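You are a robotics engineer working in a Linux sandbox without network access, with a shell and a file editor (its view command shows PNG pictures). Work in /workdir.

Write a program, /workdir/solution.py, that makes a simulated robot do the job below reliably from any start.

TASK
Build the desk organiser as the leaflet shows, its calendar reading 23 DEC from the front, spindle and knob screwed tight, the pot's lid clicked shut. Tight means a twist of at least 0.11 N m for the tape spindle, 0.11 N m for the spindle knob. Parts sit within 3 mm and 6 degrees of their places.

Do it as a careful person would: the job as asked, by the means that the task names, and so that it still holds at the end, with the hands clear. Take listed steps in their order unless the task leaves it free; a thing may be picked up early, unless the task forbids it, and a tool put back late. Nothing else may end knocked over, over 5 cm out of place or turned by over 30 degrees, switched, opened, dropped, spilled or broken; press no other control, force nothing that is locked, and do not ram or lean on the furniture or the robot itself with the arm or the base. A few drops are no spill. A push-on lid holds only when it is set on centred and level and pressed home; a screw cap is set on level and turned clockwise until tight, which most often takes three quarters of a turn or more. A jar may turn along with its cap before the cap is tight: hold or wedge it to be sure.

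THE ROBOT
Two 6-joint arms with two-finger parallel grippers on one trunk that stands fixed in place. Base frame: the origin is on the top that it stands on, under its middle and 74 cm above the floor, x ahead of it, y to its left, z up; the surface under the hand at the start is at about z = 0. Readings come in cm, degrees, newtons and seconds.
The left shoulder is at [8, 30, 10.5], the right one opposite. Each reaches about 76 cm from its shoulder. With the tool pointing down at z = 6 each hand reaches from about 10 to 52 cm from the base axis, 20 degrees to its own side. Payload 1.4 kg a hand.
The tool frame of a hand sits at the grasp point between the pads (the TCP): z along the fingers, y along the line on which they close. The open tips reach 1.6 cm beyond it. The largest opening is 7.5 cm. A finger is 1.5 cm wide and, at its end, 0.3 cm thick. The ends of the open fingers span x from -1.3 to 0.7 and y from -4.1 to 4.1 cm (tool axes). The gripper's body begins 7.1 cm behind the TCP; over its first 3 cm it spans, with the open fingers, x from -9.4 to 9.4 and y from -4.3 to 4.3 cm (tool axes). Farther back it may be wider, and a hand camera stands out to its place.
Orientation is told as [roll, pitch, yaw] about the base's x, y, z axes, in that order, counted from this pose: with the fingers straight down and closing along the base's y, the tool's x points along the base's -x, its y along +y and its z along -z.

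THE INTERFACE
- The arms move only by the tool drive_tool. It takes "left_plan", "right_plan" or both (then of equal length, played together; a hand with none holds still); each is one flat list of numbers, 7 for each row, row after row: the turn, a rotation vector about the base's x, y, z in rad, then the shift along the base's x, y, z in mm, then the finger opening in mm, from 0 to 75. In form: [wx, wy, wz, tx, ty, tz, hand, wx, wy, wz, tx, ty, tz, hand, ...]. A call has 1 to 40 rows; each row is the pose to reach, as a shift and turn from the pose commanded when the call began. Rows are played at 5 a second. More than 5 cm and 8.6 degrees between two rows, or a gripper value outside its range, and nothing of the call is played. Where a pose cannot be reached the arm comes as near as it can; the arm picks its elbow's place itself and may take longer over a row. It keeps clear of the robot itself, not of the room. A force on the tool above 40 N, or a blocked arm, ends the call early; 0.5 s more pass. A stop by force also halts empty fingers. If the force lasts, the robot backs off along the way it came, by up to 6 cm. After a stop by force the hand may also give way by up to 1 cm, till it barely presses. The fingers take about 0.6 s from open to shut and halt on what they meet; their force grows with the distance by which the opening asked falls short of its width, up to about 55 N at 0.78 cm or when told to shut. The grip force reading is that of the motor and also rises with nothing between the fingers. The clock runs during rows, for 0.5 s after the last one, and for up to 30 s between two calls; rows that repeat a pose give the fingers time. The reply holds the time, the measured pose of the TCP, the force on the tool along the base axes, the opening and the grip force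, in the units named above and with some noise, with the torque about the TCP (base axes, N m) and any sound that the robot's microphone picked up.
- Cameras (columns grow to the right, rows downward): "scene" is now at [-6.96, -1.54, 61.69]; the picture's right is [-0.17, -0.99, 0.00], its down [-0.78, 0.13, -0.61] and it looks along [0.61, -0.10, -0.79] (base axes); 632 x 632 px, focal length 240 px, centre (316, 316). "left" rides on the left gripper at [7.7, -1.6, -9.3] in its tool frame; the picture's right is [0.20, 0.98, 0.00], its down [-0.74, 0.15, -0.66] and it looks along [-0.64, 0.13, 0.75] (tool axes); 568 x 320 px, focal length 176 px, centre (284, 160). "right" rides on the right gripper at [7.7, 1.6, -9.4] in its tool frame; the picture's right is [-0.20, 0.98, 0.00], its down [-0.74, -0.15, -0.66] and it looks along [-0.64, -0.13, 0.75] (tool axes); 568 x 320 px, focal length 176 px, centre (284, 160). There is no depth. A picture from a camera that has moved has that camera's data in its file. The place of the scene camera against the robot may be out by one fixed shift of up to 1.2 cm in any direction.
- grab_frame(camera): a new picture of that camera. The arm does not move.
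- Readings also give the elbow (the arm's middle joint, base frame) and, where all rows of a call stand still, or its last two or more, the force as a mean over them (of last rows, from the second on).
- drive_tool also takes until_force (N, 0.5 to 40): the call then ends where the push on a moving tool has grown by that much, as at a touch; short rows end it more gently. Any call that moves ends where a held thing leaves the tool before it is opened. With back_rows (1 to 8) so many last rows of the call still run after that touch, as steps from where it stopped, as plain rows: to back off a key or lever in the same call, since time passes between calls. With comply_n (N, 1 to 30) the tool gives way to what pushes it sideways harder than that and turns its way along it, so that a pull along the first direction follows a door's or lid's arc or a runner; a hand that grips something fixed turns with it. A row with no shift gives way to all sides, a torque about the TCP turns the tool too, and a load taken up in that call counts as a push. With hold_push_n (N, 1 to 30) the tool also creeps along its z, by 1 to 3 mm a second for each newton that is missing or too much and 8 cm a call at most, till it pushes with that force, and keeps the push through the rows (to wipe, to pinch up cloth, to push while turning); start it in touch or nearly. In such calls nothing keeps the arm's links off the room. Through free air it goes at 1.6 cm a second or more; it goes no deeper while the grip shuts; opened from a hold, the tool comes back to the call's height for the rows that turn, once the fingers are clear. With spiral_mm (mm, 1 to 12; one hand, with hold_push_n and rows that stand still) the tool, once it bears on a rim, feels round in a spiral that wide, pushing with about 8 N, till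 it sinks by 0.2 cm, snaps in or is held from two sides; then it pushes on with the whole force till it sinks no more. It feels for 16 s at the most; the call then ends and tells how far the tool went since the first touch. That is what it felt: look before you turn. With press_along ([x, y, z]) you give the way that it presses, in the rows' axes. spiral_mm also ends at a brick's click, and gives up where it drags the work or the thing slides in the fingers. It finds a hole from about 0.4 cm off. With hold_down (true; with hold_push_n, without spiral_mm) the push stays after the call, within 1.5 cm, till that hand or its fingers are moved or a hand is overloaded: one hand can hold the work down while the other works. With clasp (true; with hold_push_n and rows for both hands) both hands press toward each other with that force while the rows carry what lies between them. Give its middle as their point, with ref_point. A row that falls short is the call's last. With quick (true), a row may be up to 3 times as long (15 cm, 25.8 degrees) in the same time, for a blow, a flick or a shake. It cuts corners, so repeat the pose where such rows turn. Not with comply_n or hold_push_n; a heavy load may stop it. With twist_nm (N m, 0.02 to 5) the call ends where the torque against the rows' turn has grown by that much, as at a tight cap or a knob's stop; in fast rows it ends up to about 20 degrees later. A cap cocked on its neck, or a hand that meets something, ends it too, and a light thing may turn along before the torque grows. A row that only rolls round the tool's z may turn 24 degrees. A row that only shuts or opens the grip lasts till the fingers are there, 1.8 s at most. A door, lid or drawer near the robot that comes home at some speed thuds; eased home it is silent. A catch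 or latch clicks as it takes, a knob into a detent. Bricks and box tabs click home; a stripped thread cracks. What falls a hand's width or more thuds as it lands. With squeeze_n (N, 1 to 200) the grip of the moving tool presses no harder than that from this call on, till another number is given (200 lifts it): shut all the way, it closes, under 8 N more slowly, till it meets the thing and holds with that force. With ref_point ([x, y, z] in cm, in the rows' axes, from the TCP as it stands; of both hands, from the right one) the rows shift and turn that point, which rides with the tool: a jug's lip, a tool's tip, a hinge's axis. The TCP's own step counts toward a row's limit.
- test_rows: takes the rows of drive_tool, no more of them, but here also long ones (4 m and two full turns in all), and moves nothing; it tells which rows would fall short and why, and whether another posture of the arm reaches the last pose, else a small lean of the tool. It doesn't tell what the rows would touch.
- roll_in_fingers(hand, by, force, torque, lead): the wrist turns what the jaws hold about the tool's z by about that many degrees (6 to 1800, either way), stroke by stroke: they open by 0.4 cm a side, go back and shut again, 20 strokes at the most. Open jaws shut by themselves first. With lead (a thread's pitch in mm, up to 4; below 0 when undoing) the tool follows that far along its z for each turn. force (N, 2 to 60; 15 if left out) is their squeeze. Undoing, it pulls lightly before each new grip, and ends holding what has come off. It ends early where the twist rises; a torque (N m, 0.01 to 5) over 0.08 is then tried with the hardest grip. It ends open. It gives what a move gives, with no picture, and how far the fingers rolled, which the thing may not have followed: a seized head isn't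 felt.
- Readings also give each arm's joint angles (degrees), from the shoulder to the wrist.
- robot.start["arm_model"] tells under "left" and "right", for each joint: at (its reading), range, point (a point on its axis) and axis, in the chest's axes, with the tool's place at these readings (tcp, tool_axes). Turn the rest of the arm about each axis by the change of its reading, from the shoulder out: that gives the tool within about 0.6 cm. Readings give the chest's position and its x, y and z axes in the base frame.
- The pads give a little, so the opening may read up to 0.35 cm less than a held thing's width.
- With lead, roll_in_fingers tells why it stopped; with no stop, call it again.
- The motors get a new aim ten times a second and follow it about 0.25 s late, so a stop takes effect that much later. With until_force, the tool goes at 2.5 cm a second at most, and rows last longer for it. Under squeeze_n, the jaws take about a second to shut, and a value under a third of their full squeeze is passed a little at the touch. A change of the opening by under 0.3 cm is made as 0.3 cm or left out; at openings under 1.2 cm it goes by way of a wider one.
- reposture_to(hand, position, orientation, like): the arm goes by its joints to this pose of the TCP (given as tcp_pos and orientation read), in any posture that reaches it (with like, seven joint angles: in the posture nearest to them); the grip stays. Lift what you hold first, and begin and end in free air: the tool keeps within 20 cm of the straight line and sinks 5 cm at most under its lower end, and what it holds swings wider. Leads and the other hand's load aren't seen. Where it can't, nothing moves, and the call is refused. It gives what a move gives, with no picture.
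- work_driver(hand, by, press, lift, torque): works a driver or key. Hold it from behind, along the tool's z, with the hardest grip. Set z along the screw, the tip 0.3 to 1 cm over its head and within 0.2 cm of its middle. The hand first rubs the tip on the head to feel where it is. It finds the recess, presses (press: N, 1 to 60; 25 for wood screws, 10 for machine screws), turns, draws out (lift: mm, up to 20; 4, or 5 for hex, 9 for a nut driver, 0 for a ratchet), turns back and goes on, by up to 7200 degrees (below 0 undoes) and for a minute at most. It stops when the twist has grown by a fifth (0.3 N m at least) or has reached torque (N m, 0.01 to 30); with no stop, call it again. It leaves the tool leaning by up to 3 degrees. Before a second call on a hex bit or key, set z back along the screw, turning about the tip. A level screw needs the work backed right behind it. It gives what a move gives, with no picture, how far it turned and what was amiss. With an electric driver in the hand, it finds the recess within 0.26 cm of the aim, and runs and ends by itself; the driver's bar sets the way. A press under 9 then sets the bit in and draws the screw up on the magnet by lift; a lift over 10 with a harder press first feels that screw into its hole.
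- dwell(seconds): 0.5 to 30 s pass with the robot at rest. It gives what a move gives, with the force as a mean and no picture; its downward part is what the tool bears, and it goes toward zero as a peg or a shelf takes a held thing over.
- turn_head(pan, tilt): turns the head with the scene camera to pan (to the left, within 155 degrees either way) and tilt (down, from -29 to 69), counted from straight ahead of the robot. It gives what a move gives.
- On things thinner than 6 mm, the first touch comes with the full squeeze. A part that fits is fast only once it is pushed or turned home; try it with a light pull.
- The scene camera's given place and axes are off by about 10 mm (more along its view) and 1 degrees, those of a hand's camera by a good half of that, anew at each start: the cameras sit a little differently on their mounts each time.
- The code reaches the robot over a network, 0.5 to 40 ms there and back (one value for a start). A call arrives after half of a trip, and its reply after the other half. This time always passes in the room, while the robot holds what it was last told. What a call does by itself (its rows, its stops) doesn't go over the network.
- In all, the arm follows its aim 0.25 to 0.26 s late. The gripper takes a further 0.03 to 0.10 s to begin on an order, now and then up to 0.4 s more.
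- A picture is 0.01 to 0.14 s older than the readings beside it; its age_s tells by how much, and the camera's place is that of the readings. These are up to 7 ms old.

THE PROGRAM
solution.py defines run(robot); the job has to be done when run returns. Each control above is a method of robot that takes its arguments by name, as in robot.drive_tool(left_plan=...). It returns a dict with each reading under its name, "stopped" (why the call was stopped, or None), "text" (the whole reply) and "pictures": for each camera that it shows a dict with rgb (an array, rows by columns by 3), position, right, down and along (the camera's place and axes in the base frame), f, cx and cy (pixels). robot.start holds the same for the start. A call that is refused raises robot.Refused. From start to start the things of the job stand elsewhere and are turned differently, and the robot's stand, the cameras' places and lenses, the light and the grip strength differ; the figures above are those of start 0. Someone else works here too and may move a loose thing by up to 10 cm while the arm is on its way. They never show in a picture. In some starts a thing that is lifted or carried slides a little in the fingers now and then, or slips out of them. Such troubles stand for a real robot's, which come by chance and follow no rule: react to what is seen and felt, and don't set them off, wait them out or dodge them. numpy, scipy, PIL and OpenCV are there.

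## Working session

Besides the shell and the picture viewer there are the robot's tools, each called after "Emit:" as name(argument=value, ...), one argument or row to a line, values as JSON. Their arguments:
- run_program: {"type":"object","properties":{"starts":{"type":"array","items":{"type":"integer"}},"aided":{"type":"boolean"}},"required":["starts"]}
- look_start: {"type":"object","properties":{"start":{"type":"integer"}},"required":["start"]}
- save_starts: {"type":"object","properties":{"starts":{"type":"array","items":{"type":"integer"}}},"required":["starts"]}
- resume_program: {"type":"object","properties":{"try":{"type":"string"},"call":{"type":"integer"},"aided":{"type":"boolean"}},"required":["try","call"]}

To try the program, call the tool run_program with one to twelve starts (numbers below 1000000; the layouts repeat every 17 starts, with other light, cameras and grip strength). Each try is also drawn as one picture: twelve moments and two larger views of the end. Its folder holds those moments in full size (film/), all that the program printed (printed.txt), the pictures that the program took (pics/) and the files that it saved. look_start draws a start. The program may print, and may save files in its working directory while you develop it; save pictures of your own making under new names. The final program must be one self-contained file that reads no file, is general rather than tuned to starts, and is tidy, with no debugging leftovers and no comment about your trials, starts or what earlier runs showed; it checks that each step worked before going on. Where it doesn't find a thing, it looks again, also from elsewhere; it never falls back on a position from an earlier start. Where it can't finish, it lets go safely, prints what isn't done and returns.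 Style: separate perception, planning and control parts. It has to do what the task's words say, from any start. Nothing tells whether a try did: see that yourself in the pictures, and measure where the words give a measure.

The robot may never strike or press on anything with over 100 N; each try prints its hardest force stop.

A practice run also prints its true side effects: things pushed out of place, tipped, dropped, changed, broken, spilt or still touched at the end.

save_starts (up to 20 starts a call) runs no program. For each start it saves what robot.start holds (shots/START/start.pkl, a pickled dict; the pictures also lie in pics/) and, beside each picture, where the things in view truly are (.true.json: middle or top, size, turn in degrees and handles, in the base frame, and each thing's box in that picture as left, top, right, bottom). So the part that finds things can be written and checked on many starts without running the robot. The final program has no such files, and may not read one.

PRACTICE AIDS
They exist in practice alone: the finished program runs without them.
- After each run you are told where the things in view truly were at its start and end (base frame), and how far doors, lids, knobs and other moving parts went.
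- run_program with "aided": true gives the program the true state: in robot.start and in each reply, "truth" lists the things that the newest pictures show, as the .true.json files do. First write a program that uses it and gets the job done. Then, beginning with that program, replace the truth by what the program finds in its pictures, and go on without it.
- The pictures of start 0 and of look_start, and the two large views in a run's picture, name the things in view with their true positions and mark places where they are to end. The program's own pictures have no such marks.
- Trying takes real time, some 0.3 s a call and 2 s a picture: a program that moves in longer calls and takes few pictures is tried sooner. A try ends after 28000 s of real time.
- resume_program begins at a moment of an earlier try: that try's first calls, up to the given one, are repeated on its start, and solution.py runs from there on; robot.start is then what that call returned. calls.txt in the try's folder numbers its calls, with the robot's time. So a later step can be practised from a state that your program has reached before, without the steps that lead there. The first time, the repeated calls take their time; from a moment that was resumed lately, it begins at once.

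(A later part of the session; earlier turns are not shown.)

```bash
cd /workdir && cat src/30_vision.py src/35_belief.py
```

```text
# ---------------------------------------------------------------------------
# Perception: pictures, and fitting a shape to the edges in a picture
# ---------------------------------------------------------------------------

# Hue and its tolerance, then the ranges of saturation and of brightness (the table is 1).
COLOURS = {
    "teal": (180, 17, 0.33, 1.1, 0.05, 1.4),
    "orange": (23, 10, 0.6, 1.1, 0.2, 1.8),
    "yellow": (47, 10, 0.55, 1.1, 0.15, 1.6),
    "pink": (333, 17, 0.25, 0.8, 0.2, 1.7),
    "green": (144, 16, 0.33, 1.1, 0.12, 1.2),
    "blue": (234, 15, 0.35, 1.1, 0.12, 1.3),
    "white": (0, 180, -0.1, 0.17, 0.3, 2.0),
    "brown": (10, 16, 0.1, 0.66, 0.08, 0.66),
    "wood": (32, 7, 0.22, 0.64, 0.2, 1.6),
    "metal": (0, 180, -0.1, 0.24, 0.1, 2.0),
    "black": (0, 180, -0.1, 0.4, -0.1, 0.36),
}
# How much a colour round an outline speaks against it. Grey metal is easily confused with the table.
SURROUND = dict.fromkeys(list(COLOURS) + ["print"], 0.8) | {"metal": 1.5}


def ramp(value, width):
    return np.clip(0.5 + value / width, 0, 1)


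class View:
    """One picture, balanced so that the table is white. The methods take points in the camera's axes."""

    def __init__(self, camera, picture, white=None):
        self.camera = camera
        self.rgb = picture["rgb"]
        self.focal = picture["f"]
        self.centre = np.array([picture["cx"], picture["cy"]]) - 0.5
        self.white = self.find_white(white)
        self.balanced = (self.rgb / self.white).astype(np.float32)
        self.linear = self.balanced ** 1.5
        self.hsv = cv2.cvtColor(cv2.GaussianBlur(self.balanced, (0, 0), 0.7), cv2.COLOR_RGB2HSV)
        self.matches = {}

    def find_white(self, earlier):
        pixels = self.rgb[::4, ::4].reshape(-1, 3).astype(float) + 1
        tinted = pixels if earlier is None else pixels / unit(earlier)
        pale = pixels[tinted.min(1) > (0.78 if earlier is None else 0.86) * tinted.max(1)]
        if len(pale) < 200:
            return np.full(3, 190.0) if earlier is None else earlier
        white = np.median(pale[pale.sum(1) >= np.percentile(pale.sum(1), 75)], axis=0)
        return white if earlier is None else unit(unit(white) + 2 * unit(earlier)) * norm(white)

    def match(self, colour):
        """How well each pixel fits a colour, from 0 to 1."""
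        if colour == "print" and colour not in self.matches:
            grey = self.balanced.mean(2)
            busy = cv2.GaussianBlur(abs(grey - cv2.medianBlur(grey, 5)) / (grey + 0.3), (0, 0), 2)
            self.matches[colour] = ramp(busy - 0.012, 0.012)
        if colour not in self.matches:
            hue, spread, pale, rich, dark, bright = COLOURS[colour]
            h, s, v = cv2.split(self.hsv)
            fit = ramp(spread + 3 * (spread == 180) - abs(wrap(h - hue, 360)), 6)
            fit *= ramp(s - pale, 0.1) * ramp(rich - s, 0.1) * ramp(v - dark, 0.06) * ramp(bright - v, 0.15)
            self.matches[colour] = fit.astype(np.float32)
        return self.matches[colour]

    def project(self, points):
        return points[..., :2] / np.maximum(points[..., 2:], 0.5) * self.focal + self.centre

    def shows(self, points, border=3):
        pixel, (rows, columns) = self.project(points), self.rgb.shape[:2]
        return ((points[..., 2] > 1.5) & (pixel.min(-1) > border)
                & (pixel[..., 0] < columns - 1 - border) & (pixel[..., 1] < rows - 1 - border))

    def hull(self, points):
        """The outline of some points, in sixteenths of a pixel."""
        return cv2.convexHull(np.rint(16 * self.project(points)).astype(np.int32))

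    def fill(self, colour, corners, covered):
        """How well a colour fills the outline of some corners and is absent round it."""
        hull = self.hull(corners)
        x, y, columns, rows = np.array(cv2.boundingRect(hull)) // 16
        ring = max(2, min(columns, rows) // 6)
        low = np.maximum((x - ring, y - ring), 0)
        window = np.s_[low[1]:max(y + rows + ring + 2, 0), low[0]:max(x + columns + ring + 2, 0)]
        free, match = ~covered[window], self.match(colour)[window]
        if not free.any():
            return 0.0
        marks = np.zeros(free.shape, np.uint8)
        cv2.polylines(marks, [hull - 16 * low], True, 1, 2 * int(ring), shift=4)
        cv2.fillConvexPoly(marks, hull - 16 * low, 2, shift=4)
        inside, around = match[free & (marks == 2)], match[free & (marks == 1)]
        area = cv2.contourArea(hull) / 256 + 1
        return (inside.sum() / (0.6 * len(inside) + 0.4 * area)
                - SURROUND[colour] * around.sum() / (len(around) + 1) * min(1, len(inside) / area))

    @staticmethod
    def sample(image, pixels):
        return cv2.remap(image, pixels.astype(np.float32), None, cv2.INTER_LINEAR, borderMode=cv2.BORDER_REPLICATE)


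def hidden(points, blockers):
    """Which points (camera axes) lie behind the blockers: (solid, its pose, margin)."""
    mask = np.zeros(len(points), bool)
    rays = unit(points)
    for solid, place, margin in blockers:
        centre = apply(place, solid.centre)
        near = ~mask & (norm(centre) ** 2 - (rays @ centre) ** 2 < (solid.radius + margin + 0.3) ** 2)
        if near.any():
            back = inverse(place)
            mask[near] = solid.hides(back[:3, 3], apply(back, points[near]), margin)
    return mask


class EdgeProbe:
    """The edges of a shape that a camera should see, and the picture's evidence across each."""

    STEP = 0.5
    BLOOM = 0.2

    def __init__(self, view, shape, place, up, blockers):
        rows = shape.edges
        points = apply(place, rows[:, :3])
        tangent, face_a, face_b = (rows[:, i:i + 3] @ place[:3, :3].T for i in (3, 6, 9))
        rays = unit(points)
        facing_a, facing_b = -(rays * face_a).sum(1), -(rays * face_b).sum(1)
        both = np.minimum(facing_a, facing_b) > 0
        kind = np.where(both, rows[:, 13], rows[:, 12])
        keep = (np.maximum(facing_a, facing_b) > 0) & (kind != UNSEEN)
        keep &= ~both | (np.minimum(facing_a, facing_b) > 0.12)
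        facing = max(rows[keep, 14].sum(), 1e-6)
        keep &= view.shows(points)
        keep[keep] = ~hidden(points[keep], blockers + [(s, place, -0.03) for s in shape.solids])
        self.share = rows[keep, 14].sum() / facing

        rise = (face_a - face_b) @ up
        outward = np.where(both[:, None], (face_b - face_a) * np.where(rise < 0, -1, 1)[:, None], face_a + face_b)
        plane = np.cross(tangent, rays)
        plane *= np.sign((plane * outward).sum(1))[:, None]
        spacing = rows[:, 14] * np.linalg.norm(plane, axis=1) * view.focal / np.maximum(points[:, 2], 1)
        keep &= np.diff(np.floor(np.cumsum(np.minimum(spacing, 1) * keep)), prepend=0) > 0

        self.view, self.shape = view, shape
        self.local = rows[keep, :3]
        self.normal = unit(plane[keep, :2])
        self.outline = kind[keep] == OUTLINE
        self.either_way = (both & (abs(rise) < 0.5))[keep]
        self.length = np.clip(spacing[keep], 1, 3)
        across = ((view.project(points[keep]) - view.project(place[:3, 3])) * self.normal).sum(1)
        self.line = np.unique(np.rint(np.arctan2(*self.normal.T) / (20 * DEG)) + 20 * np.rint(across / 5), return_inverse=True)[1]

    def slopes(self, place):
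        """How each edge moves across itself, in pixels, as the shape is nudged."""
        points = apply(place, self.local)
        depth = points[:, 2:]
        pull = np.c_[self.normal / depth, -(self.normal * points[:, :2]).sum(1, keepdims=True) / depth ** 2]
        pull = pull @ place[:3, :3] * self.view.focal
        return np.c_[pull, np.cross(self.local, pull)]

    def read(self, place, reach):
        """Offsets across the edges, and for each the edge strength, its likeness and its sign."""
        view = self.view
        offsets = np.arange(-reach - 2, reach + 2.01, self.STEP)
        line = view.project(apply(place, self.local))[:, None] + offsets[:, None] * self.normal[:, None]
        along = (self.normal[:, ::-1] * [1, -1])[:, None]
        colour = sum(view.sample(view.linear, line + k * along) for k in (-1, 0, 1)) / 3
        match = view.sample(view.match(self.shape.colour), line)
        change = colour[:, 5:-3] - colour[:, 3:-5]
        level = (colour[:, 6:-2] + colour[:, 2:-6]).mean(2) + 0.12
        darkening = -change.mean(2)
        shade = np.where(self.either_way[:, None], abs(darkening), np.maximum(darkening, -0.5 * darkening))
        strength = np.where(self.outline[:, None], np.sqrt((change ** 2).mean(2)), shade)
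        inside, outside = match[:, :-8], match[:, 8:]
        likeness = np.where(self.outline[:, None], (0.2 + 0.8 * inside) * (1 - 0.4 * outside),
                            0.2 + 0.8 * np.maximum(inside, outside))
        return offsets[4:-4], strength, np.tanh(strength / level / 0.06) * likeness, np.tanh(4 * darkening / level)

    def nearest(self, place, spread):
        """The best edge near each sample, as its offset and how convincing it is, and the edges' blur."""
        offsets, strength, likeness, darkening = self.read(place, math.ceil(2 * spread + 1))
        left, middle, right = strength[:, :-2], strength[:, 1:-1], strength[:, 2:]
        merit = ((middle > left) & (middle >= right)) * likeness[:, 1:-1]
        rank = merit * np.sqrt(middle) * np.exp(-0.5 * (offsets[1:-1] / spread) ** 2)
        at = np.arange(len(merit)), rank.argmax(1)
        curve = np.minimum(left[at] - 2 * middle[at] + right[at], -1e-9)
        fine = np.clip(0.5 * (left[at] - right[at]) / curve, -0.5, 0.5) * self.STEP
        blur = min(self.STEP * math.sqrt((merit[at] @ middle[at] + 1e-9) / (merit[at] @ -curve + 1e-9)), 1.3)
        return offsets[1:-1][at[1]] + fine - self.BLOOM * blur ** 2 * darkening[:, 1:-1][at], merit[at], blur

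    def best_step(self, place, covariance, random):
        """A coarse search among the nudges that the covariance allows."""
        slopes = self.slopes(place)
        spread = np.sqrt(((slopes @ covariance) * slopes).sum(1))
        offsets, _, likeness, _ = self.read(place, int(np.clip(3 * np.median(spread), 4, 40)))
        few = np.unique(np.linspace(0, len(slopes) - 1, 250).astype(int))
        slopes, likeness = slopes[few], np.pad(likeness[few], ((0, 0), (1, 1)))
        weights = np.linalg.inv(covariance + 1e-12 * np.eye(6))
        mean, scatter = np.zeros(6), covariance * 1.5
        for count in (2500, 800, 500, 400, 300, 300):
            blur = max(0.25 * math.sqrt(np.median(((slopes @ scatter) * slopes).sum(1))), 0.5) / self.STEP
            field = ndimage.gaussian_filter1d(likeness, blur, axis=1, mode="constant")
            field[:, [0, -1]] = 0
            steps = mean + random.standard_normal((count, 6)) @ np.linalg.cholesky(scatter + 1e-12 * np.eye(6)).T
            columns = np.rint((steps @ slopes.T - offsets[0]) / self.STEP).astype(int) + 1
            score = field[np.arange(len(few)), np.clip(columns, 0, field.shape[1] - 1)] @ self.length[few]
            score *= np.exp(-0.004 * ((steps @ weights) * steps).sum(1))
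            best = steps[np.argsort(-score)[:30]]
            mean, scatter = best.mean(0), 1.2 * np.cov(best.T) + 0.08 * scatter
        return mean


class Fit:
    """A shape fitted to one picture, starting from an expected pose and its covariance."""

    # The error, in pixels, that all the samples along one line have in common.
    LINE_ERROR = 0.25

    def __init__(self, view, shape, expected, covariance, up, blockers):
        self.place, self.step = expected, np.zeros(6)
        self.information, self.wish = np.zeros((6, 6)), np.zeros(6)
        self.quality = self.length = self.share = 0.0
        random = np.random.default_rng(0)
        for share in (1, 0.1, 0.01):
            probe = EdgeProbe(view, shape, self.place, up, blockers)
            if probe.length.sum() < 15:
                return
            slopes = probe.slopes(self.place)
            if np.median(((slopes @ covariance) * slopes).sum(1)) * share < 1:
                break
            self.step = self.step + probe.best_step(self.place, covariance * share, random)
            self.place = nudged(expected, self.step)
        for spread in (2.5, 1.5, 1.0, 1.0):
            if spread > 1:
                probe = EdgeProbe(view, shape, self.place, up, blockers)
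            if probe.length.sum() < 15:
                return
            self.refine(probe, spread, expected, covariance)

    def refine(self, probe, spread, expected, covariance):
        """Robust least squares on the nearest edges; all outlines may be swollen by a common amount."""
        offset, merit, blur = probe.nearest(self.place, spread)
        slopes = probe.slopes(self.place)
        offset = offset + slopes @ self.step
        slopes = np.c_[slopes, probe.outline]
        swell = 0.0
        for _ in range(3):
            misses = offset - slopes @ np.r_[self.step, swell]
            weight = merit * probe.length / (1 + (misses / (0.5 * spread)) ** 2) ** 2
            weight /= 1 + self.LINE_ERROR ** 2 * np.bincount(probe.line, weight)[probe.line]
            normal, right = slopes.T @ (slopes * weight[:, None]), slopes.T @ (weight * offset)
            stiffness = normal[6, 6] + 1 / 0.15 ** 2
            self.information = normal[:6, :6] - np.outer(normal[6, :6], normal[6, :6]) / stiffness
            self.wish = right[:6] - normal[6, :6] * right[6] / stiffness
            self.step = covariance @ np.linalg.solve(np.eye(6) + self.information @ covariance, self.wish)
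            swell = (right[6] - normal[6, :6] @ self.step) / stiffness
        self.place = nudged(expected, self.step)
        agrees = (abs(misses) < max(0.8, blur)) & (merit > 0.12)
        self.length, self.share = float(probe.length.sum()), probe.share
        self.quality = float(probe.length @ agrees) / self.length
# ---------------------------------------------------------------------------
# Perception: one Kalman filter over the arms' errors, the cameras and the things
# ---------------------------------------------------------------------------


def doubt(level, height, tilt, spin, place=None):
    """A pose covariance from spreads in cm and degrees; with a place, in that pose's own axes."""
    covariance = np.diag([level, level, height, tilt * DEG, tilt * DEG, spin * DEG]) ** 2
    if place is None:
        return covariance
    turn = np.kron(np.eye(2), place[:3, :3])
    return turn.T @ covariance @ turn


class Belief:
    """The joint covariance of all estimates."""

    def __init__(self):
        self.covariance = np.zeros((0, 0))
        self.members = []

    def enrol(self, member, covariance):
        size = len(self.covariance)
        at = slice(size, size + len(covariance))
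        self.covariance = np.pad(self.covariance, (0, len(covariance)))
        self.covariance[at, at] = covariance
        self.members.append(member)
        return at

    def blank(self):
        return np.zeros((6, len(self.covariance)))

    def spread(self, slopes):
        return slopes @ self.covariance @ slopes.T

    def fade(self, at, keep, covariance):
        """Keeps a share of what is known about one estimate, and adds new doubt."""
        self.covariance[at] *= np.reshape(keep, (-1, 1))
        self.covariance[:, at] *= keep
        self.covariance[at, at] += covariance

    def redefine(self, at, slopes):
        rows = slopes @ self.covariance
        self.covariance[at], self.covariance[:, at] = rows, rows.T
        self.covariance[at, at] = rows @ slopes.T

    def absorb(self, slopes, information, wish):
        """Takes in a measurement of a pose, given in information form, and carries the
        covariance over to the corrected axes of each frame."""
        cross = self.covariance @ slopes.T
        gain = cross @ np.linalg.inv(np.eye(6) + information @ slopes @ cross)
        step, carry = gain @ wish, np.eye(len(gain))
        for member in self.members:
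            member.correct(step[member.at])
            if isinstance(member, Frame):
                carry[member.at, member.at] = adjoint(inverse(nudged(np.eye(4), step[member.at])))
        covariance = carry @ (self.covariance - gain @ information @ cross.T) @ carry.T
        self.covariance = (covariance + covariance.T) / 2


class Frame:
    """An estimated pose, given in the axes of a parent frame or of the table."""

    def __init__(self, belief, local, covariance, parent=None):
        self.belief, self.local, self.parent = belief, local, parent
        self.at = belief.enrol(self, covariance)

    @property
    def pose(self):
        return self.local if self.parent is None else self.parent.pose @ self.local

    def correct(self, step):
        self.local = nudged(self.local, step)

    def slopes(self):
        slopes = self.belief.blank() if self.parent is None else adjoint(inverse(self.local)) @ self.parent.slopes()
        slopes[:, self.at] += np.eye(6)
        return slopes

    def attach(self, parent):
        """From now on the frame moves with another parent."""
        local, slopes = (self.pose, self.slopes()) if parent is None else relation(parent, self)
        self.belief.redefine(self.at, slopes)
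        self.local, self.parent = local, parent

    def loosen(self, covariance):
        self.belief.fade(self.at, 1.0, covariance)

    def restart(self, local, covariance, parent=None):
        self.local, self.parent = local, parent
        self.belief.fade(self.at, 0.0, covariance)


def relation(observer, frame):
    """The pose of a frame in an observer's axes, and its slopes."""
    local = inverse(observer.pose) @ frame.pose
    return local, frame.slopes() - adjoint(inverse(local)) @ observer.slopes()


def trailing(start, aims, play):
    """The course of something that follows some aims with play to either side."""
    return np.array(list(itertools.accumulate(aims, lambda at, aim: min(max(at, aim - play), aim + play), initial=start)))


class Hand:
    """Where the fingers truly are: the motors' readings, plus the joints' offsets, their sag
    under gravity and their slack, on a foot that may stand a little askew. Each motor trails its
    command by friction, and the turret, which no weight preloads, trails its motor by backlash."""

    FRICTION = np.array([0.15, 0.24, 0.2, 0.16, 0.22, 0.22]) * DEG
    BACKLASH = np.array([0.1, 0.0, 0.0, 0.0, 0.0, 0.0]) * DEG
    OFFSET = np.array([1.0, 1.0, 1.0, 2.5, 2.5, 2.5]) * DEG
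    SAG = np.array([0.0, 0.05, 0.03, 0.7, 1.0, 0.2]) * DEG
    SAG_DOUBT = np.array([0.03, 0.05, 0.05, 0.5, 0.6, 0.4]) * DEG
    SLACK = np.array([0.1, 0.05, 0.06, 0.1, 0.1, 0.1]) * DEG
    FOOT = np.array([0.7, 0.7, 0.4, 0.7 * DEG, 0.7 * DEG, 0.3 * DEG])
    MASSES = np.array([1.5, 1.0, 0.4, 0.4, 0.7])

    def __init__(self, belief, chain, reading):
        self.belief, self.chain = belief, chain
        self.errors = np.r_[np.zeros(6), self.SAG, np.zeros(12)]
        self.at = belief.enrol(self, np.diag(np.r_[self.OFFSET, self.SAG_DOUBT, self.SLACK, self.FOOT]) ** 2)
        self.slack = slice(self.at.start + 12, self.at.start + 18)
        self.opening, self.finger_fits = WIDEST, 0
        self.joints = self.reading = chain.solve(reading)
        self.follow(reading)

    def load(self, joints):
        """The torque of the arm's weight on each joint, in N m."""
        points, axes, tool = self.chain.frames(joints)
        ends = np.stack([points[..., 4, :], tool[..., :3, :] @ (-3.5, 0, -8, 1)], -2)
        centres = np.concatenate([(points[..., 1:4, :] + points[..., 2:5, :]) / 2, ends], -2)
        carried = np.triu(np.ones((6, 5)), -1) * self.MASSES
        levers = carried @ centres - carried.sum(1, keepdims=True) * points
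        return (np.cross(levers, -0.098 * Z) * axes).sum(-1)

    def bend(self, load):
        return self.errors[:6] + self.errors[6:12] * load + self.errors[12:18]

    def follow(self, tool, commands=()):
        """Takes in a reading of the tool's pose; the farther a joint went, the less is known of its slack."""
        reading = self.chain.solve(tool)
        motor = trailing(self.reading[0], [joints[0] for joints in commands], self.FRICTION[0])
        motor += np.linspace(0, reading[0] - motor[-1], len(motor))
        joints = np.r_[trailing(self.joints[0], np.r_[motor, reading[0]], self.BACKLASH[0])[-1], reading[1:]]
        keep = np.exp(-0.03 - (abs(joints - self.joints) + 0.1 * abs(joints - self.joints).max()) / DEG)
        self.errors[12:18] *= keep
        self.belief.fade(self.slack, keep, np.diag(self.SLACK ** 2 * (1 - keep ** 2)))
        self.reading, self.joints = reading, joints
        self.torques = self.load(joints) + (joints - reading) / self.BACKLASH[0]
        self.correct(0.0)

    def strain(self):
        """A push on the tool bends the arm by an amount that is not known."""
        self.belief.fade(self.slack, 1.0, np.diag((self.SLACK + np.array([0.1, 0.1, 0.1, 0.3, 0.3, 0.2]) * DEG) ** 2))

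    def correct(self, step):
        self.errors = self.errors + step
        foot = pose(self.chain.foot)
        self.stand = nudged(foot, self.errors[18:]) @ inverse(foot)
        points, axes, tool = self.chain.frames(self.joints + self.bend(self.torques))
        self.points, self.axes = apply(self.stand, points), axes @ self.stand[:3, :3].T
        self.pose = self.stand @ tool

    def slopes(self):
        turn = self.pose[:3, :3]
        joints = np.c_[np.cross(self.axes, self.pose[:3, 3] - self.points) @ turn, self.axes @ turn].T
        foot = adjoint(inverse(self.pose) @ self.stand @ pose(self.chain.foot))
        slopes = self.belief.blank()
        slopes[:, self.at] = np.c_[joints, joints * self.torques, joints, foot]
        return slopes

    def joints_for(self, tool):
        """The readings at which the fingers truly have this pose."""
        joints = self.chain.solve(inverse(self.stand) @ tool)
        return joints - self.bend(self.load(joints - self.errors[:6]))

    def joints_near(self, tools, leeway):
        """The readings for some poses; at the end of the reach the fingers lean outward, by leeway at most."""
        leans = np.linspace(0, leeway, 25)[:, None]
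        heading = rot_z(np.arctan2(*(tools[:, :2, 3] - self.chain.foot[:2]).T[::-1]))
        joints = self.joints_for(pose(tools[:, :3, 3], heading @ rot_y(-leans) @ heading.swapaxes(1, 2) @ tools[:, :3, :3]))
        lack = abs(joints - joints.clip(*self.limits(joints))).sum(-1)
        return joints[(lack + 0.3 * leans).argmin(0), np.arange(len(tools))]

    def frames_at(self, joints):
        """Where the joints and the fingers truly are at these readings."""
        points, _, tool = self.chain.frames(joints + self.bend(self.load(joints)))
        return apply(self.stand, points), self.stand @ tool

    def limits(self, joints):
        """The ends of the joints' ranges, which hold for the readings as well as for the true angles."""
        offsets = np.clip(self.chain.solve(self.frames_at(joints)[1]) - joints, -12 * DEG, 12 * DEG)
        return Chain.LOW - np.minimum(offsets, 0), Chain.HIGH - np.maximum(offsets, 0)

    def margin(self, joints):
        """How far the nearest joint is from its end; below zero when out of reach.
        A nearly straight elbow adds little to the reach, so its last degrees count less."""
        low, high = self.limits(joints)
        return np.minimum((joints - low) / (1, 1, 3, 1, 1, 1), high - joints).min(-1)
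```

```bash
cd /workdir && cat src/40_world.py
```

```text
# ---------------------------------------------------------------------------
# Perception: finding the things and keeping track of them
# ---------------------------------------------------------------------------

SIDES = ("left", "right")
WORK_AREA = ((8, 58), (-72, 46))
LINKS = [prism(circle(5.0, sides=8), -4, length + 4) for length in (10.7, 26.4, 25.2, 7.4)]
POST = prism(circle(6.5, sides=8), 0, 70)
# A part is in its seat when it is this near to it.
SEAT_PLAY = 0.25


def tool_reading(reply, side):
    turn = Rotation.from_euler("xyz", reply[f"{side}_orientation"], degrees=True).as_matrix()
    return pose(reply[f"{side}_tcp_pos"], turn @ TOOL_DOWN)


def camera_reading(picture):
    left, _, right = np.linalg.svd(np.c_[picture["right"], picture["down"], picture["along"]])
    return pose(picture["position"], left @ right)


def grid_points(xs, ys, step):
    return np.mgrid[xs[0]:xs[1]:step, ys[0]:ys[1]:step].reshape(2, -1).T


def seat_pose(world, part):
    seat, carrier = world.base.pose @ part.kind.seat, world.things[part.kind.carrier]
    if carrier is not world.base:
        seat = shifted(seat, (carrier.pose - seat_pose(world, carrier))[:3, 3] * [1, 1, 0])
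    return seat


def seat_error(world, part):
    """The shift and the angle by which a part is off its seat."""
    local = inverse(seat_pose(world, part)) @ part.pose
    turns = Rotation.from_matrix((local @ part.kind.spins)[:, :3, :3]).magnitude()
    return local[:3, 3], angle_between(local[:3, 2], Z) if part.kind.round else turns.min()


def capped(world, part):
    """Whether a part is done and has its lid on it or just over it, whose edges would be taken for its rim."""
    lids = [thing for thing in world.known() if thing.kind.carrier == part.name]
    return part.done and any(norm(seat_error(world, lid)[0]) < 2 for lid in lids)


def openness(rim, inside, upward):
    """1 for a vessel's mouth, whose inside is much darker than its rim, and -1 for its bottom.
    A bottom that faces sideways is in the shade, and somewhat dark as well."""
    return np.clip((np.log(rim).mean() - np.log(inside).mean() - 0.45 + 0.3 * upward) / 0.25, -1, 1)


class Thing(Frame):
    """A piece of the kit in the world. It has a pose only while it is known."""

    def __init__(self, belief, kind):
        super().__init__(belief, np.eye(4), np.zeros((6, 6)))
        self.kind, self.name, self.shape = kind, kind.name, kind.shape
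        self.fixture = kind.seat is None
        self.placed = self.sure = self.strayed = self.seated = self.fastened = False
        self.held_width, self.origin = 0.0, None
        self.last_seen, self.slipped_at, self.searched = None, None, 0.0
        self.misses, self.seen, self.failures = 0, -1, []
        self.turn, self.votes = 0, np.zeros(len(kind.turns))

    @property
    def known(self):
        return self.placed and (not self.seated or self.parent.known)

    @property
    def holder(self):
        return self.parent if isinstance(self.parent, Hand) else None

    @property
    def done(self):
        return self.seated and self.sure and (self.fastened or not self.kind.fastening)

    def found(self, place, covariance, parent):
        self.restart(place, covariance, parent)
        self.placed, self.sure, self.seated, self.misses = True, False, False, 0
        axes = np.array(self.kind.turns)[:, :, 2]
        self.turn, self.votes = 0, -0.2 * (axes[:, 2] < 0.5)
        if self.kind.round and self.slipped_at is not None and norm((place - self.slipped_at)[:3, 3]) < 5:
            # After a short fall a vessel still points the way that it did.
            self.votes += axes @ place[:3, :3].T @ self.slipped_at[:3, 2] > 0.7

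    def detach(self):
        self.attach(None)
        self.sure = self.seated = False

    def lose(self):
        self.detach()
        self.placed = False

    def unsettle(self):
        """The thing may have been disturbed."""
        self.detach()
        self.loosen(doubt(0.2, 0.2, 3, 0 if self.kind.round else 3))
        self.votes = np.maximum(self.votes, self.votes.max() - 1.5)

    def dropped(self):
        self.lose()
        self.strayed, self.last_seen, self.slipped_at = True, self.pose[:3, 3], self.pose

    def doubted(self):
        """Several looks have not settled the matter: any attitude may be the true one."""
        self.strayed = True
        if self.known and not self.sure:
            self.lose()

    def play(self, grasp, slide, across, cant, swing):
        """The covariance of the part between the pads, from spreads in cm and degrees."""
        slopes = adjoint(grasp) * [slide, across, slide, cant * DEG, swing * DEG, cant * DEG]
        slopes[5] *= not self.kind.round
        return slopes @ slopes.T

    def placed_solids(self):
        place = self.pose
        return [(solid, place) for solid in self.shape.solids]

    @property
    def legible(self):
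        """Whether it is settled which way round the thing lies."""
        return len(self.votes) == 1 or np.diff(np.sort(self.votes))[-1] > 0.6

    def face_samples(self):
        """Each telling face's normal and points on it: rings on a vessel's end, a grid on a block."""
        half = self.shape.size / 2
        for normal, right, up in FACES.values():
            if not self.kind.round:
                width, height = abs(right) @ half - 0.1, abs(up) @ half - 0.1
                yield normal, normal * half + grid_points((-width, width), (-height, height), 0.15) @ [right, up]
            elif normal @ Z:
                yield normal, normal * half + np.vstack([circle(half[0] - inset) for inset in (0.12, 0.9, 1.4, 1.9)]) @ [right, up]

    def read_faces(self, view, place, blockers):
        """Lets each face in view vote on which way round the thing lies."""
        kind = self.kind
        first = place @ pose(rotation=kind.turns[self.turn].T)
        for normal, local in self.face_samples():
            points = apply(first, local)
            sharpness = -unit(points.mean(0)) @ first[:3, :3] @ normal * view.focal / points[:, 2].mean()
            if sharpness < 2 or not view.shows(points).all():
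                continue
            clear = ~hidden(points, blockers)
            if clear.mean() < 0.8:
                continue
            seen = view.sample(view.balanced, view.project(points[None]))[0] + 0.05
            if kind.round:
                rings = seen.max(1).reshape(4, -1)
                mouth = openness(rings[0], rings[1:], abs(self.pose[2, 2]))
                votes = [0.75 * mouth * (normal @ turn)[2] for turn in kind.turns]
            else:
                grey = seen[clear].min(1) / seen[clear].min(1).mean()
                votes = [self.likeness(grey, local[clear] @ turn, normal @ turn) for turn in kind.turns]
            self.votes += min(1, (sharpness / 4.5) ** 2) * np.array(votes)
        best = int(self.votes.argmax())
        if best != self.turn:
            change = kind.turns[self.turn].T @ kind.turns[best]
            slopes = self.belief.blank()
            slopes[:, self.at] = np.kron(np.eye(2), change.T)
            self.belief.redefine(self.at, slopes)
            self.local, self.turn = self.local @ pose(rotation=change), best

    def likeness(self, seen, local, normal):
        name, (_, right, up) = max(FACES.items(), key=lambda face: face[1][0] @ normal)
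        if name not in self.kind.prints:
            return 0.8 * math.exp(-(seen.std() / 0.2) ** 2)
        at = 39.5 + np.array([-local @ up, local @ right]) / PRINT_GRAIN
        expected = ndimage.map_coordinates(self.kind.prints[name], at, order=1)
        trend, both = np.c_[local @ up, local @ right, np.ones(len(local))], np.c_[seen, expected]
        seen, expected = (both - trend @ np.linalg.lstsq(trend, both)[0]).T
        return -math.log(1.02 - max(0.0, seen @ expected / (norm(expected) * norm(seen) + 1e-9)) ** 2)


class World:
    """What is known of the hands, the cameras and the things on the table."""

    def __init__(self, start):
        self.belief = Belief()
        self.hands, self.mounts, self.cameras, self.whites = {}, {}, {}, {}
        for side in SIDES:
            reading = tool_reading(start, side)
            self.hands[side] = Hand(self.belief, Chain(start["arm_model"][side]["point"][0]), reading)
            self.mounts[side] = inverse(reading) @ camera_reading(start["pictures"][side])
            self.cameras[side] = Frame(self.belief, self.mounts[side], doubt(0.6, 0.6, 0.5, 0.5), self.hands[side])
        self.cameras["scene"] = Frame(self.belief, camera_reading(start["pictures"]["scene"]), doubt(1.0, 1.4, 1, 1))
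        self.things = {kind.name: Thing(self.belief, kind) for kind in FIXTURES + PARTS}
        self.base = self.things["base"]
        self.ground = np.insert(grid_points(*WORK_AREA, 3.0), 2, 2.5, axis=1)
        self.looks = 0

    def read(self, reply, moved, commands):
        for side, hand in self.hands.items():
            hand.follow(tool_reading(reply, side), commands if side == moved else ())
            hand.opening = reply[f"{side}_opening"]

    def grasped(self, part, hand, grasp):
        """The pads have centred the part between them, and it now moves with the hand."""
        part.origin = part.pose
        grasp = nudged(grasp, difference(part.pose @ grasp, hand.pose) * [1, 0, 1, 0, 1, 0])
        part.restart(inverse(grasp), part.play(grasp, 0.08, 0.03, 0.7, 1.5), hand)
        part.seated, part.fastened, part.held_width = False, False, hand.opening

    def load_of(self, hand):
        return next((thing for thing in self.things.values() if thing.parent is hand), None)

    def lodge(self, part):
        """The part is in its seat, which holds it in place; a screw can be anywhere along its thread."""
        kind, seat = part.kind, seat_pose(self, part)
        local = inverse(seat) @ part.pose
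        yaw = yaw_of(local) - (0 if kind.round else wrap(yaw_of(local), 2 * math.pi / len(kind.spins)))
        place = seat @ pose(local[2, 3] * (kind.proud > 0) * Z, rot_z(yaw))
        covariance = doubt(0.1 if kind.threaded else 0.04, 0.06, 0.5, 0 if kind.round else 0.7)
        part.restart(inverse(self.base.pose) @ place, covariance, self.base)
        part.seated = True

    def review(self, part):
        """Notes whether the part sits in its seat."""
        if not part.holder:
            shift, angle = seat_error(self, part)
            part.fastened &= shift[2] < SEAT_PLAY
            if max(norm(shift[:2]), shift[2] - part.kind.proud) > SEAT_PLAY or angle > 5 * DEG:
                if part.seated:
                    part.unsettle()
            elif not part.seated:
                self.lodge(part)

    def known(self):
        return [thing for thing in self.things.values() if thing.known]

    def missing(self):
        return [thing for thing in self.things.values() if not thing.placed]

    def arm_solids(self, side):
        hand = self.hands[side]
        links = [(link, pose(start, rot_between(Z, end - start)))
                 for link, start, end in zip(LINKS, hand.points, hand.points[1:])]
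        return links + [(solid, hand.pose @ place) for solid, place in gripper_solids(hand.opening)]

    def floor(self, points):
        """The height of the table or board under each of some points."""
        heights = np.zeros(len(points))
        for thing in self.known():
            if thing.fixture and thing.name != "leaflet":
                local = apply(inverse(thing.pose), np.c_[points[:, :2], heights * 0])
                for solid in thing.shape.solids:
                    inside = (abs(local - solid.centre) < np.ptp(solid.corners, axis=0) / 2)[:, :2].all(1)
                    heights[inside] = np.maximum(heights[inside], solid.corners[:, 2].max())
        return heights

    def at_rest(self, thing, place):
        """The pose, covariance and parent to begin with for a thing that may be at a place.
        A slot of the rack holds it closely; across a board's edge it may lean."""
        if thing.fixture:
            return place, doubt(1.2, 0.01, 0.5 if thing.name == "leaflet" else 0.02, 4, place), None
        for slot in thing.kind.slots:
            if norm(difference(self.things["rack"].pose @ slot, place)) < 0.3:
                return slot, doubt(0.04, 0.02, 0.3, 0.4), self.things["rack"]
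        corners = apply(place, thing.shape.corners)
        around = corners + 0.8 * unit((corners - place[:3, 3]) * [1, 1, 0])
        floors = self.floor(np.vstack([around, place[:3, 3]]))
        flat = abs(floors - corners[:, 2].min()).max() < 0.15
        covariance = doubt(0.6, 0.06 if flat else 0.4, 1.0 if flat else 9.0, 9, place)
        if thing.kind.round:
            covariance[5], covariance[:, 5] = 0, 0
        return place, covariance, None

    def hidden_share(self, side, tool, target, opening, without=None):
        """How much of the place round a point the hand's camera would not see from a tool pose."""
        back = inverse(tool @ self.cameras[side].local)
        solids = [(solid, tool @ place) for solid, place in gripper_solids(opening)]
        for thing in self.known():
            if thing is not without and not thing.fixture and norm((thing.pose[:3, 3] - target)[:2]) > 2:
                solids += thing.placed_solids()
        points = apply(back, target + np.c_[circle(1.8, sides=8), np.zeros(8)])
        return hidden(points, [(solid, back @ place, 0.0) for solid, place in solids]).mean()

    # Tracking

    def see(self, camera, picture, things=None):
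        """Takes in what one picture shows of some things, or of all."""
        view = View(camera, picture, self.whites.get(camera))
        self.whites[camera] = view.white
        self.looks += 1
        if camera in SIDES:
            hand = self.hands[camera]
            if hand.opening > 3.5 and hand.finger_fits < 8 and not self.load_of(hand):
                fit = self.fit(view, hand, finger_shape(hand.opening), [])
                if fit.quality > 0.8:
                    self.accept(view, hand, fit, 0.04, 0.1)
                    hand.finger_fits += 1
        for thing in sorted(things or self.known(), key=lambda t: (t is not self.base, not t.fixture, -t.seen)):
            if thing.known and not capped(self, thing):
                self.track(view, thing)
        return view

    def blockers(self, view, thing):
        back = inverse(self.cameras[view.camera].pose)
        rows = [(solid, back @ place, 0.15) for side in SIDES for solid, place in self.arm_solids(side)]
        for other in self.known():
            if other is not thing:
                margin = -0.1 if other.fixture or other.seated else 0.05
                rows += [(solid, back @ place, margin) for solid, place in other.placed_solids()]
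        return rows

    def fit(self, view, frame, shape, blockers, extra=0.0):
        camera = self.cameras[view.camera]
        expected, slopes = relation(camera, frame)
        covariance = self.belief.spread(slopes) + extra + doubt(0.02, 0.02, 0.05, 0.05)
        return Fit(view, shape, expected, covariance, camera.pose[2, :3], blockers)

    def accept(self, view, frame, fit, shift_error, turn_error):
        """Takes in a fit, allowing for errors that its edges share."""
        _, slopes = relation(self.cameras[view.camera], frame)
        trust = np.linalg.inv(np.eye(6) + fit.information @ doubt(shift_error, shift_error, turn_error, turn_error))
        self.belief.absorb(slopes, trust @ fit.information, trust @ fit.wish)

    def confirm(self, view, thing, fit, blockers):
        error = norm(fit.place[:3, 3]) * (0.0006 if thing is self.base else 0.0012)
        error *= 4 if thing.name == "leaflet" else 1
        self.accept(view, thing, fit, error, error / thing.shape.radius / DEG * 1.5)
        thing.seen, thing.misses = self.looks, 0
        thing.sure |= view.camera in SIDES and fit.quality > 0.8 and fit.share > 0.45 and fit.length > 70
        if thing.sure:
            thing.last_seen, thing.searched = thing.pose[:3, 3], 0.0
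        if len(thing.kind.turns) > 1 and not (thing.seated or thing.holder):
            thing.read_faces(view, fit.place, blockers)

    def track(self, view, thing):
        """Follows a thing that should be in view; one that is plainly not there is lost."""
        place = inverse(self.cameras[view.camera].pose) @ thing.pose
        if not view.shows(apply(place, thing.shape.edges[::8, :3])).any():
            return
        blockers = self.blockers(view, thing)
        fit = self.fit(view, thing, thing.shape, blockers)
        if fit.length < 40:
            return
        if thing.holder and fit.quality < 0.85 and self.notice_slide(view, thing, fit, blockers):
            return
        if fit.quality > 0.72:
            self.confirm(view, thing, fit, blockers)
        elif (fit.share > 0.3 or thing is self.base and fit.length > 300) and (not thing.seated or self.base.seen == self.looks):
            self.retrieve(view, thing, fit, blockers)

    def notice_slide(self, view, part, plain, blockers):
        """Tries whether a held part has slid down between the pads, a little or far."""
        slides = [doubt(0.15, drop, 0, 0, part.pose) + part.play(inverse(part.local), 0, 0, 0.5, 4) for drop in (0.7, 1.8)]
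        fits = [(self.fit(view, part, part.shape, blockers, slide), slide) for slide in slides]
        fit, slide = max(fits, key=lambda row: row[0].quality)
        slid = fit.quality > max(0.72, plain.quality + 0.15) and part.pose[2, :3] @ (fit.step - plain.step)[:3] < -0.35
        if slid:
            part.loosen(slide)
            self.confirm(view, part, fit, blockers)
        return slid

    def retrieve(self, view, thing, failed, blockers):
        """Tries whether a thing has only shifted a little. A part that is done is not readily doubted,
        and one that is fastened or sits on the spindle cannot shift."""
        if thing.done and (thing.fastened or thing.kind.threaded or failed.quality > 0.6):
            return
        if thing.fixture:
            shift = doubt(0.6, 0.05, 0.1, 2, thing.pose)
        else:
            shift = doubt(0.5, 0.4, 7, 0 if thing.kind.round else 8)
        fit = self.fit(view, thing, thing.shape, blockers, shift)
        sunk = thing.seated and not thing.kind.proud and seat_error(self, thing)[0][2] + fit.step[2] < -0.12
        plain_view = failed.share > 0.5 or thing is self.base and failed.length > 300
        if fit.quality > max(0.8, failed.quality + 0.15) and fit.share > 0.3 and not sunk:
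            thing.loosen(shift)
            self.confirm(view, thing, fit, blockers)
        elif max(fit.quality, failed.quality) < 0.55 and plain_view and not (thing.holder or thing.fastened):
            thing.misses += 2 if failed.length > 120 else 1
            if thing.misses >= (4 if thing.fixture or thing.seated else 2):
                thing.lose()

    # Searching

    def search(self, view):
        """Looks in one picture for the things that are missing, the large ones first."""
        for thing in sorted(self.missing(), key=lambda t: (not t.fixture, t.name == "leaflet", -t.shape.radius)):
            if thing.fixture or all(other.known for other in self.things.values() if other.fixture):
                self.find(view, thing)
        points = apply(inverse(self.cameras[view.camera].pose), self.ground)
        clear = view.shows(points, 12)
        clear[clear] = ~hidden(points[clear], self.blockers(view, None))
        for thing in self.missing():
            thing.searched += clear * (view.focal / np.linalg.norm(points, axis=1) / 5) ** 2

    def likely_place(self, thing):
        """Where a missing thing was last seen, else the board on which it comes."""
        if thing.last_seen is not None:
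            return thing.last_seen
        board = self.things[thing.kind.board]
        return board.pose[:3, 3] if board.known and not thing.fixture else self.ground.mean(0)

    def cover(self, view, thing):
        """The pixels that something known already explains."""
        back = inverse(self.cameras[view.camera].pose)
        solids = self.arm_solids("left") + self.arm_solids("right")
        for other in self.known():
            if thing.fixture or not other.fixture or other.name == "leaflet":
                solids += other.placed_solids()
        mask = np.zeros(view.rgb.shape[:2], np.uint8)
        for solid, place in solids:
            corners = apply(back @ place, solid.corners)
            if (corners[:, 2] > 1).mean() > 0.6:
                cv2.fillConvexPoly(mask, view.hull(corners), 1, shift=4)
        return mask > 0

    def guesses(self, thing):
        """The places to try for a thing, in groups. Each row of a group is a rotation with its positions."""
        kind = thing.kind
        if thing.fixture:
            half = {"tray": (-72, -10), "rack": (5, 46)}.get(thing.name, (-35, 20))
            spots = grid_points((38, 62) if thing.name == "leaflet" else (15, 48), half, 1.5)
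            yaws = np.arange(-90, 90, 6) if thing is self.base else np.arange(-30, 31, 6)
            return [[(rot_z(yaw * DEG), np.c_[spots, np.zeros(len(spots))]) for yaw in yaws]]
        spots = grid_points(*WORK_AREA, 0.4 if kind.key_colour == "metal" else 0.8)
        floors = self.floor(spots)

        def resting(rests):
            return [(rot_z(yaw * DEG) @ rest, np.c_[spots, floors - (thing.shape.corners @ rest[2]).min()]) for rest in rests
                    for yaw in ([0] if kind.round and rest is UPRIGHT else range(0, kind.period, 15))]

        homes = [self.things["rack"].pose @ slot for slot in kind.slots]
        if thing.last_seen is not None:
            homes.append(seat_pose(self, thing))
        return [resting(kind.rests) + [(home[:3, :3], home[None, :3, 3]) for home in homes], resting(kind.falls * thing.strayed)]

    def candidates(self, view, kind, guesses, covered):
        """The few guesses at which a thing's colour best fills its outline."""
        back = inverse(self.cameras[view.camera].pose)
        signs = (view.match(kind.key_colour) * ~covered).astype(np.float32)
        middle = kind.key_corners.mean(0)
        inner = middle + (kind.key_corners[np.linspace(0, len(kind.key_corners) - 1, 8).astype(int)] - middle) * 0.7
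        outer = middle + (inner - middle) * 2.2
        rough = []
        for rotation, places in guesses:
            places = places[view.shows(apply(back, places + rotation @ middle))]
            for chunk in np.array_split(places, len(places) // 30000 + 1) if len(places) else ():
                inside, outside = (view.sample(signs, view.project(apply(back, chunk[:, None] + points @ rotation.T)))
                                   for points in (inner, outer))
                scores = inside.mean(1) - (SURROUND[kind.key_colour] - 0.1) * outside.mean(1)
                rough += [(scores[i], pose(chunk[i], rotation)) for i in np.argsort(-scores)[:60] if scores[i] > 0.15]
        rough = [place for _, place in sorted(rough, key=lambda row: -row[0])[:400]]
        fills = [view.fill(kind.key_colour, apply(back @ place, kind.key_corners), covered) for place in rough]
        chosen = []
        for index in np.argsort(fills)[::-1]:
            if fills[index] < 0.25 or len(chosen) == 6:
                break
            gaps = [difference(rough[index], other) for other in chosen]
            near = [gap for gap in gaps if norm(gap[:3]) < 5]
            if len(near) < 3 and all(norm(gap[:3]) > 2 or norm(gap[3:]) > 0.5 for gap in near):
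                chosen.append(rough[index])
        return chosen

    def variants(self, thing, place):
        """Other poses with much the same outline: the base turned about, or a part that leans on a board's edge."""
        if thing is self.base:
            return [place @ pose(rotation=rot_z(math.pi))]
        corners = thing.shape.corners @ place[:3, :3].T
        floors = self.floor(place[:3, 3] + corners)
        if thing.fixture or np.ptp(floors) < 0.3:
            return []
        uphill = unit((floors - floors.mean()) @ corners * [1, 1, 0])
        tilt = rot(np.cross(uphill, Z) * math.asin(min(np.ptp(floors) / np.ptp(corners @ uphill) / 0.75, 0.7)))
        return [pose((*place[:2, 3], floors.min() - (corners @ tilt[2]).min()), tilt @ place[:3, :3])]

    def find(self, view, thing):
        """Fits a missing thing at each likely pose, and takes the best fit if it is convincing."""
        covered = self.cover(view, thing)
        places = [place for group in self.guesses(thing) for place in self.candidates(view, thing.kind, group, covered)]
        needed, best = 0.85 if thing is self.base else 0.7, None
        for place in places + [other for place in places for other in self.variants(thing, place)]:
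            estimate = self.at_rest(thing, place)
            thing.found(*estimate)
            blockers = self.blockers(view, thing)
            fit = self.fit(view, thing, thing.shape, blockers)
            thing.placed = False
            fill = view.fill(thing.kind.key_colour, apply(fit.place, thing.kind.key_corners), covered)
            merit = fit.quality + 0.5 * fill
            if fit.quality > needed and fit.share > 0.4 and fill > 0.3 and (best is None or merit > best[0]):
                best = merit, estimate, fit, blockers
        if best:
            thing.found(*best[1])
            if thing.parent is None:
                # The first guess came from this picture too, and must not count as a second measurement.
                thing.loosen(doubt(6, 0, 0, 0, thing.pose))
            self.confirm(view, thing, *best[2:])
```

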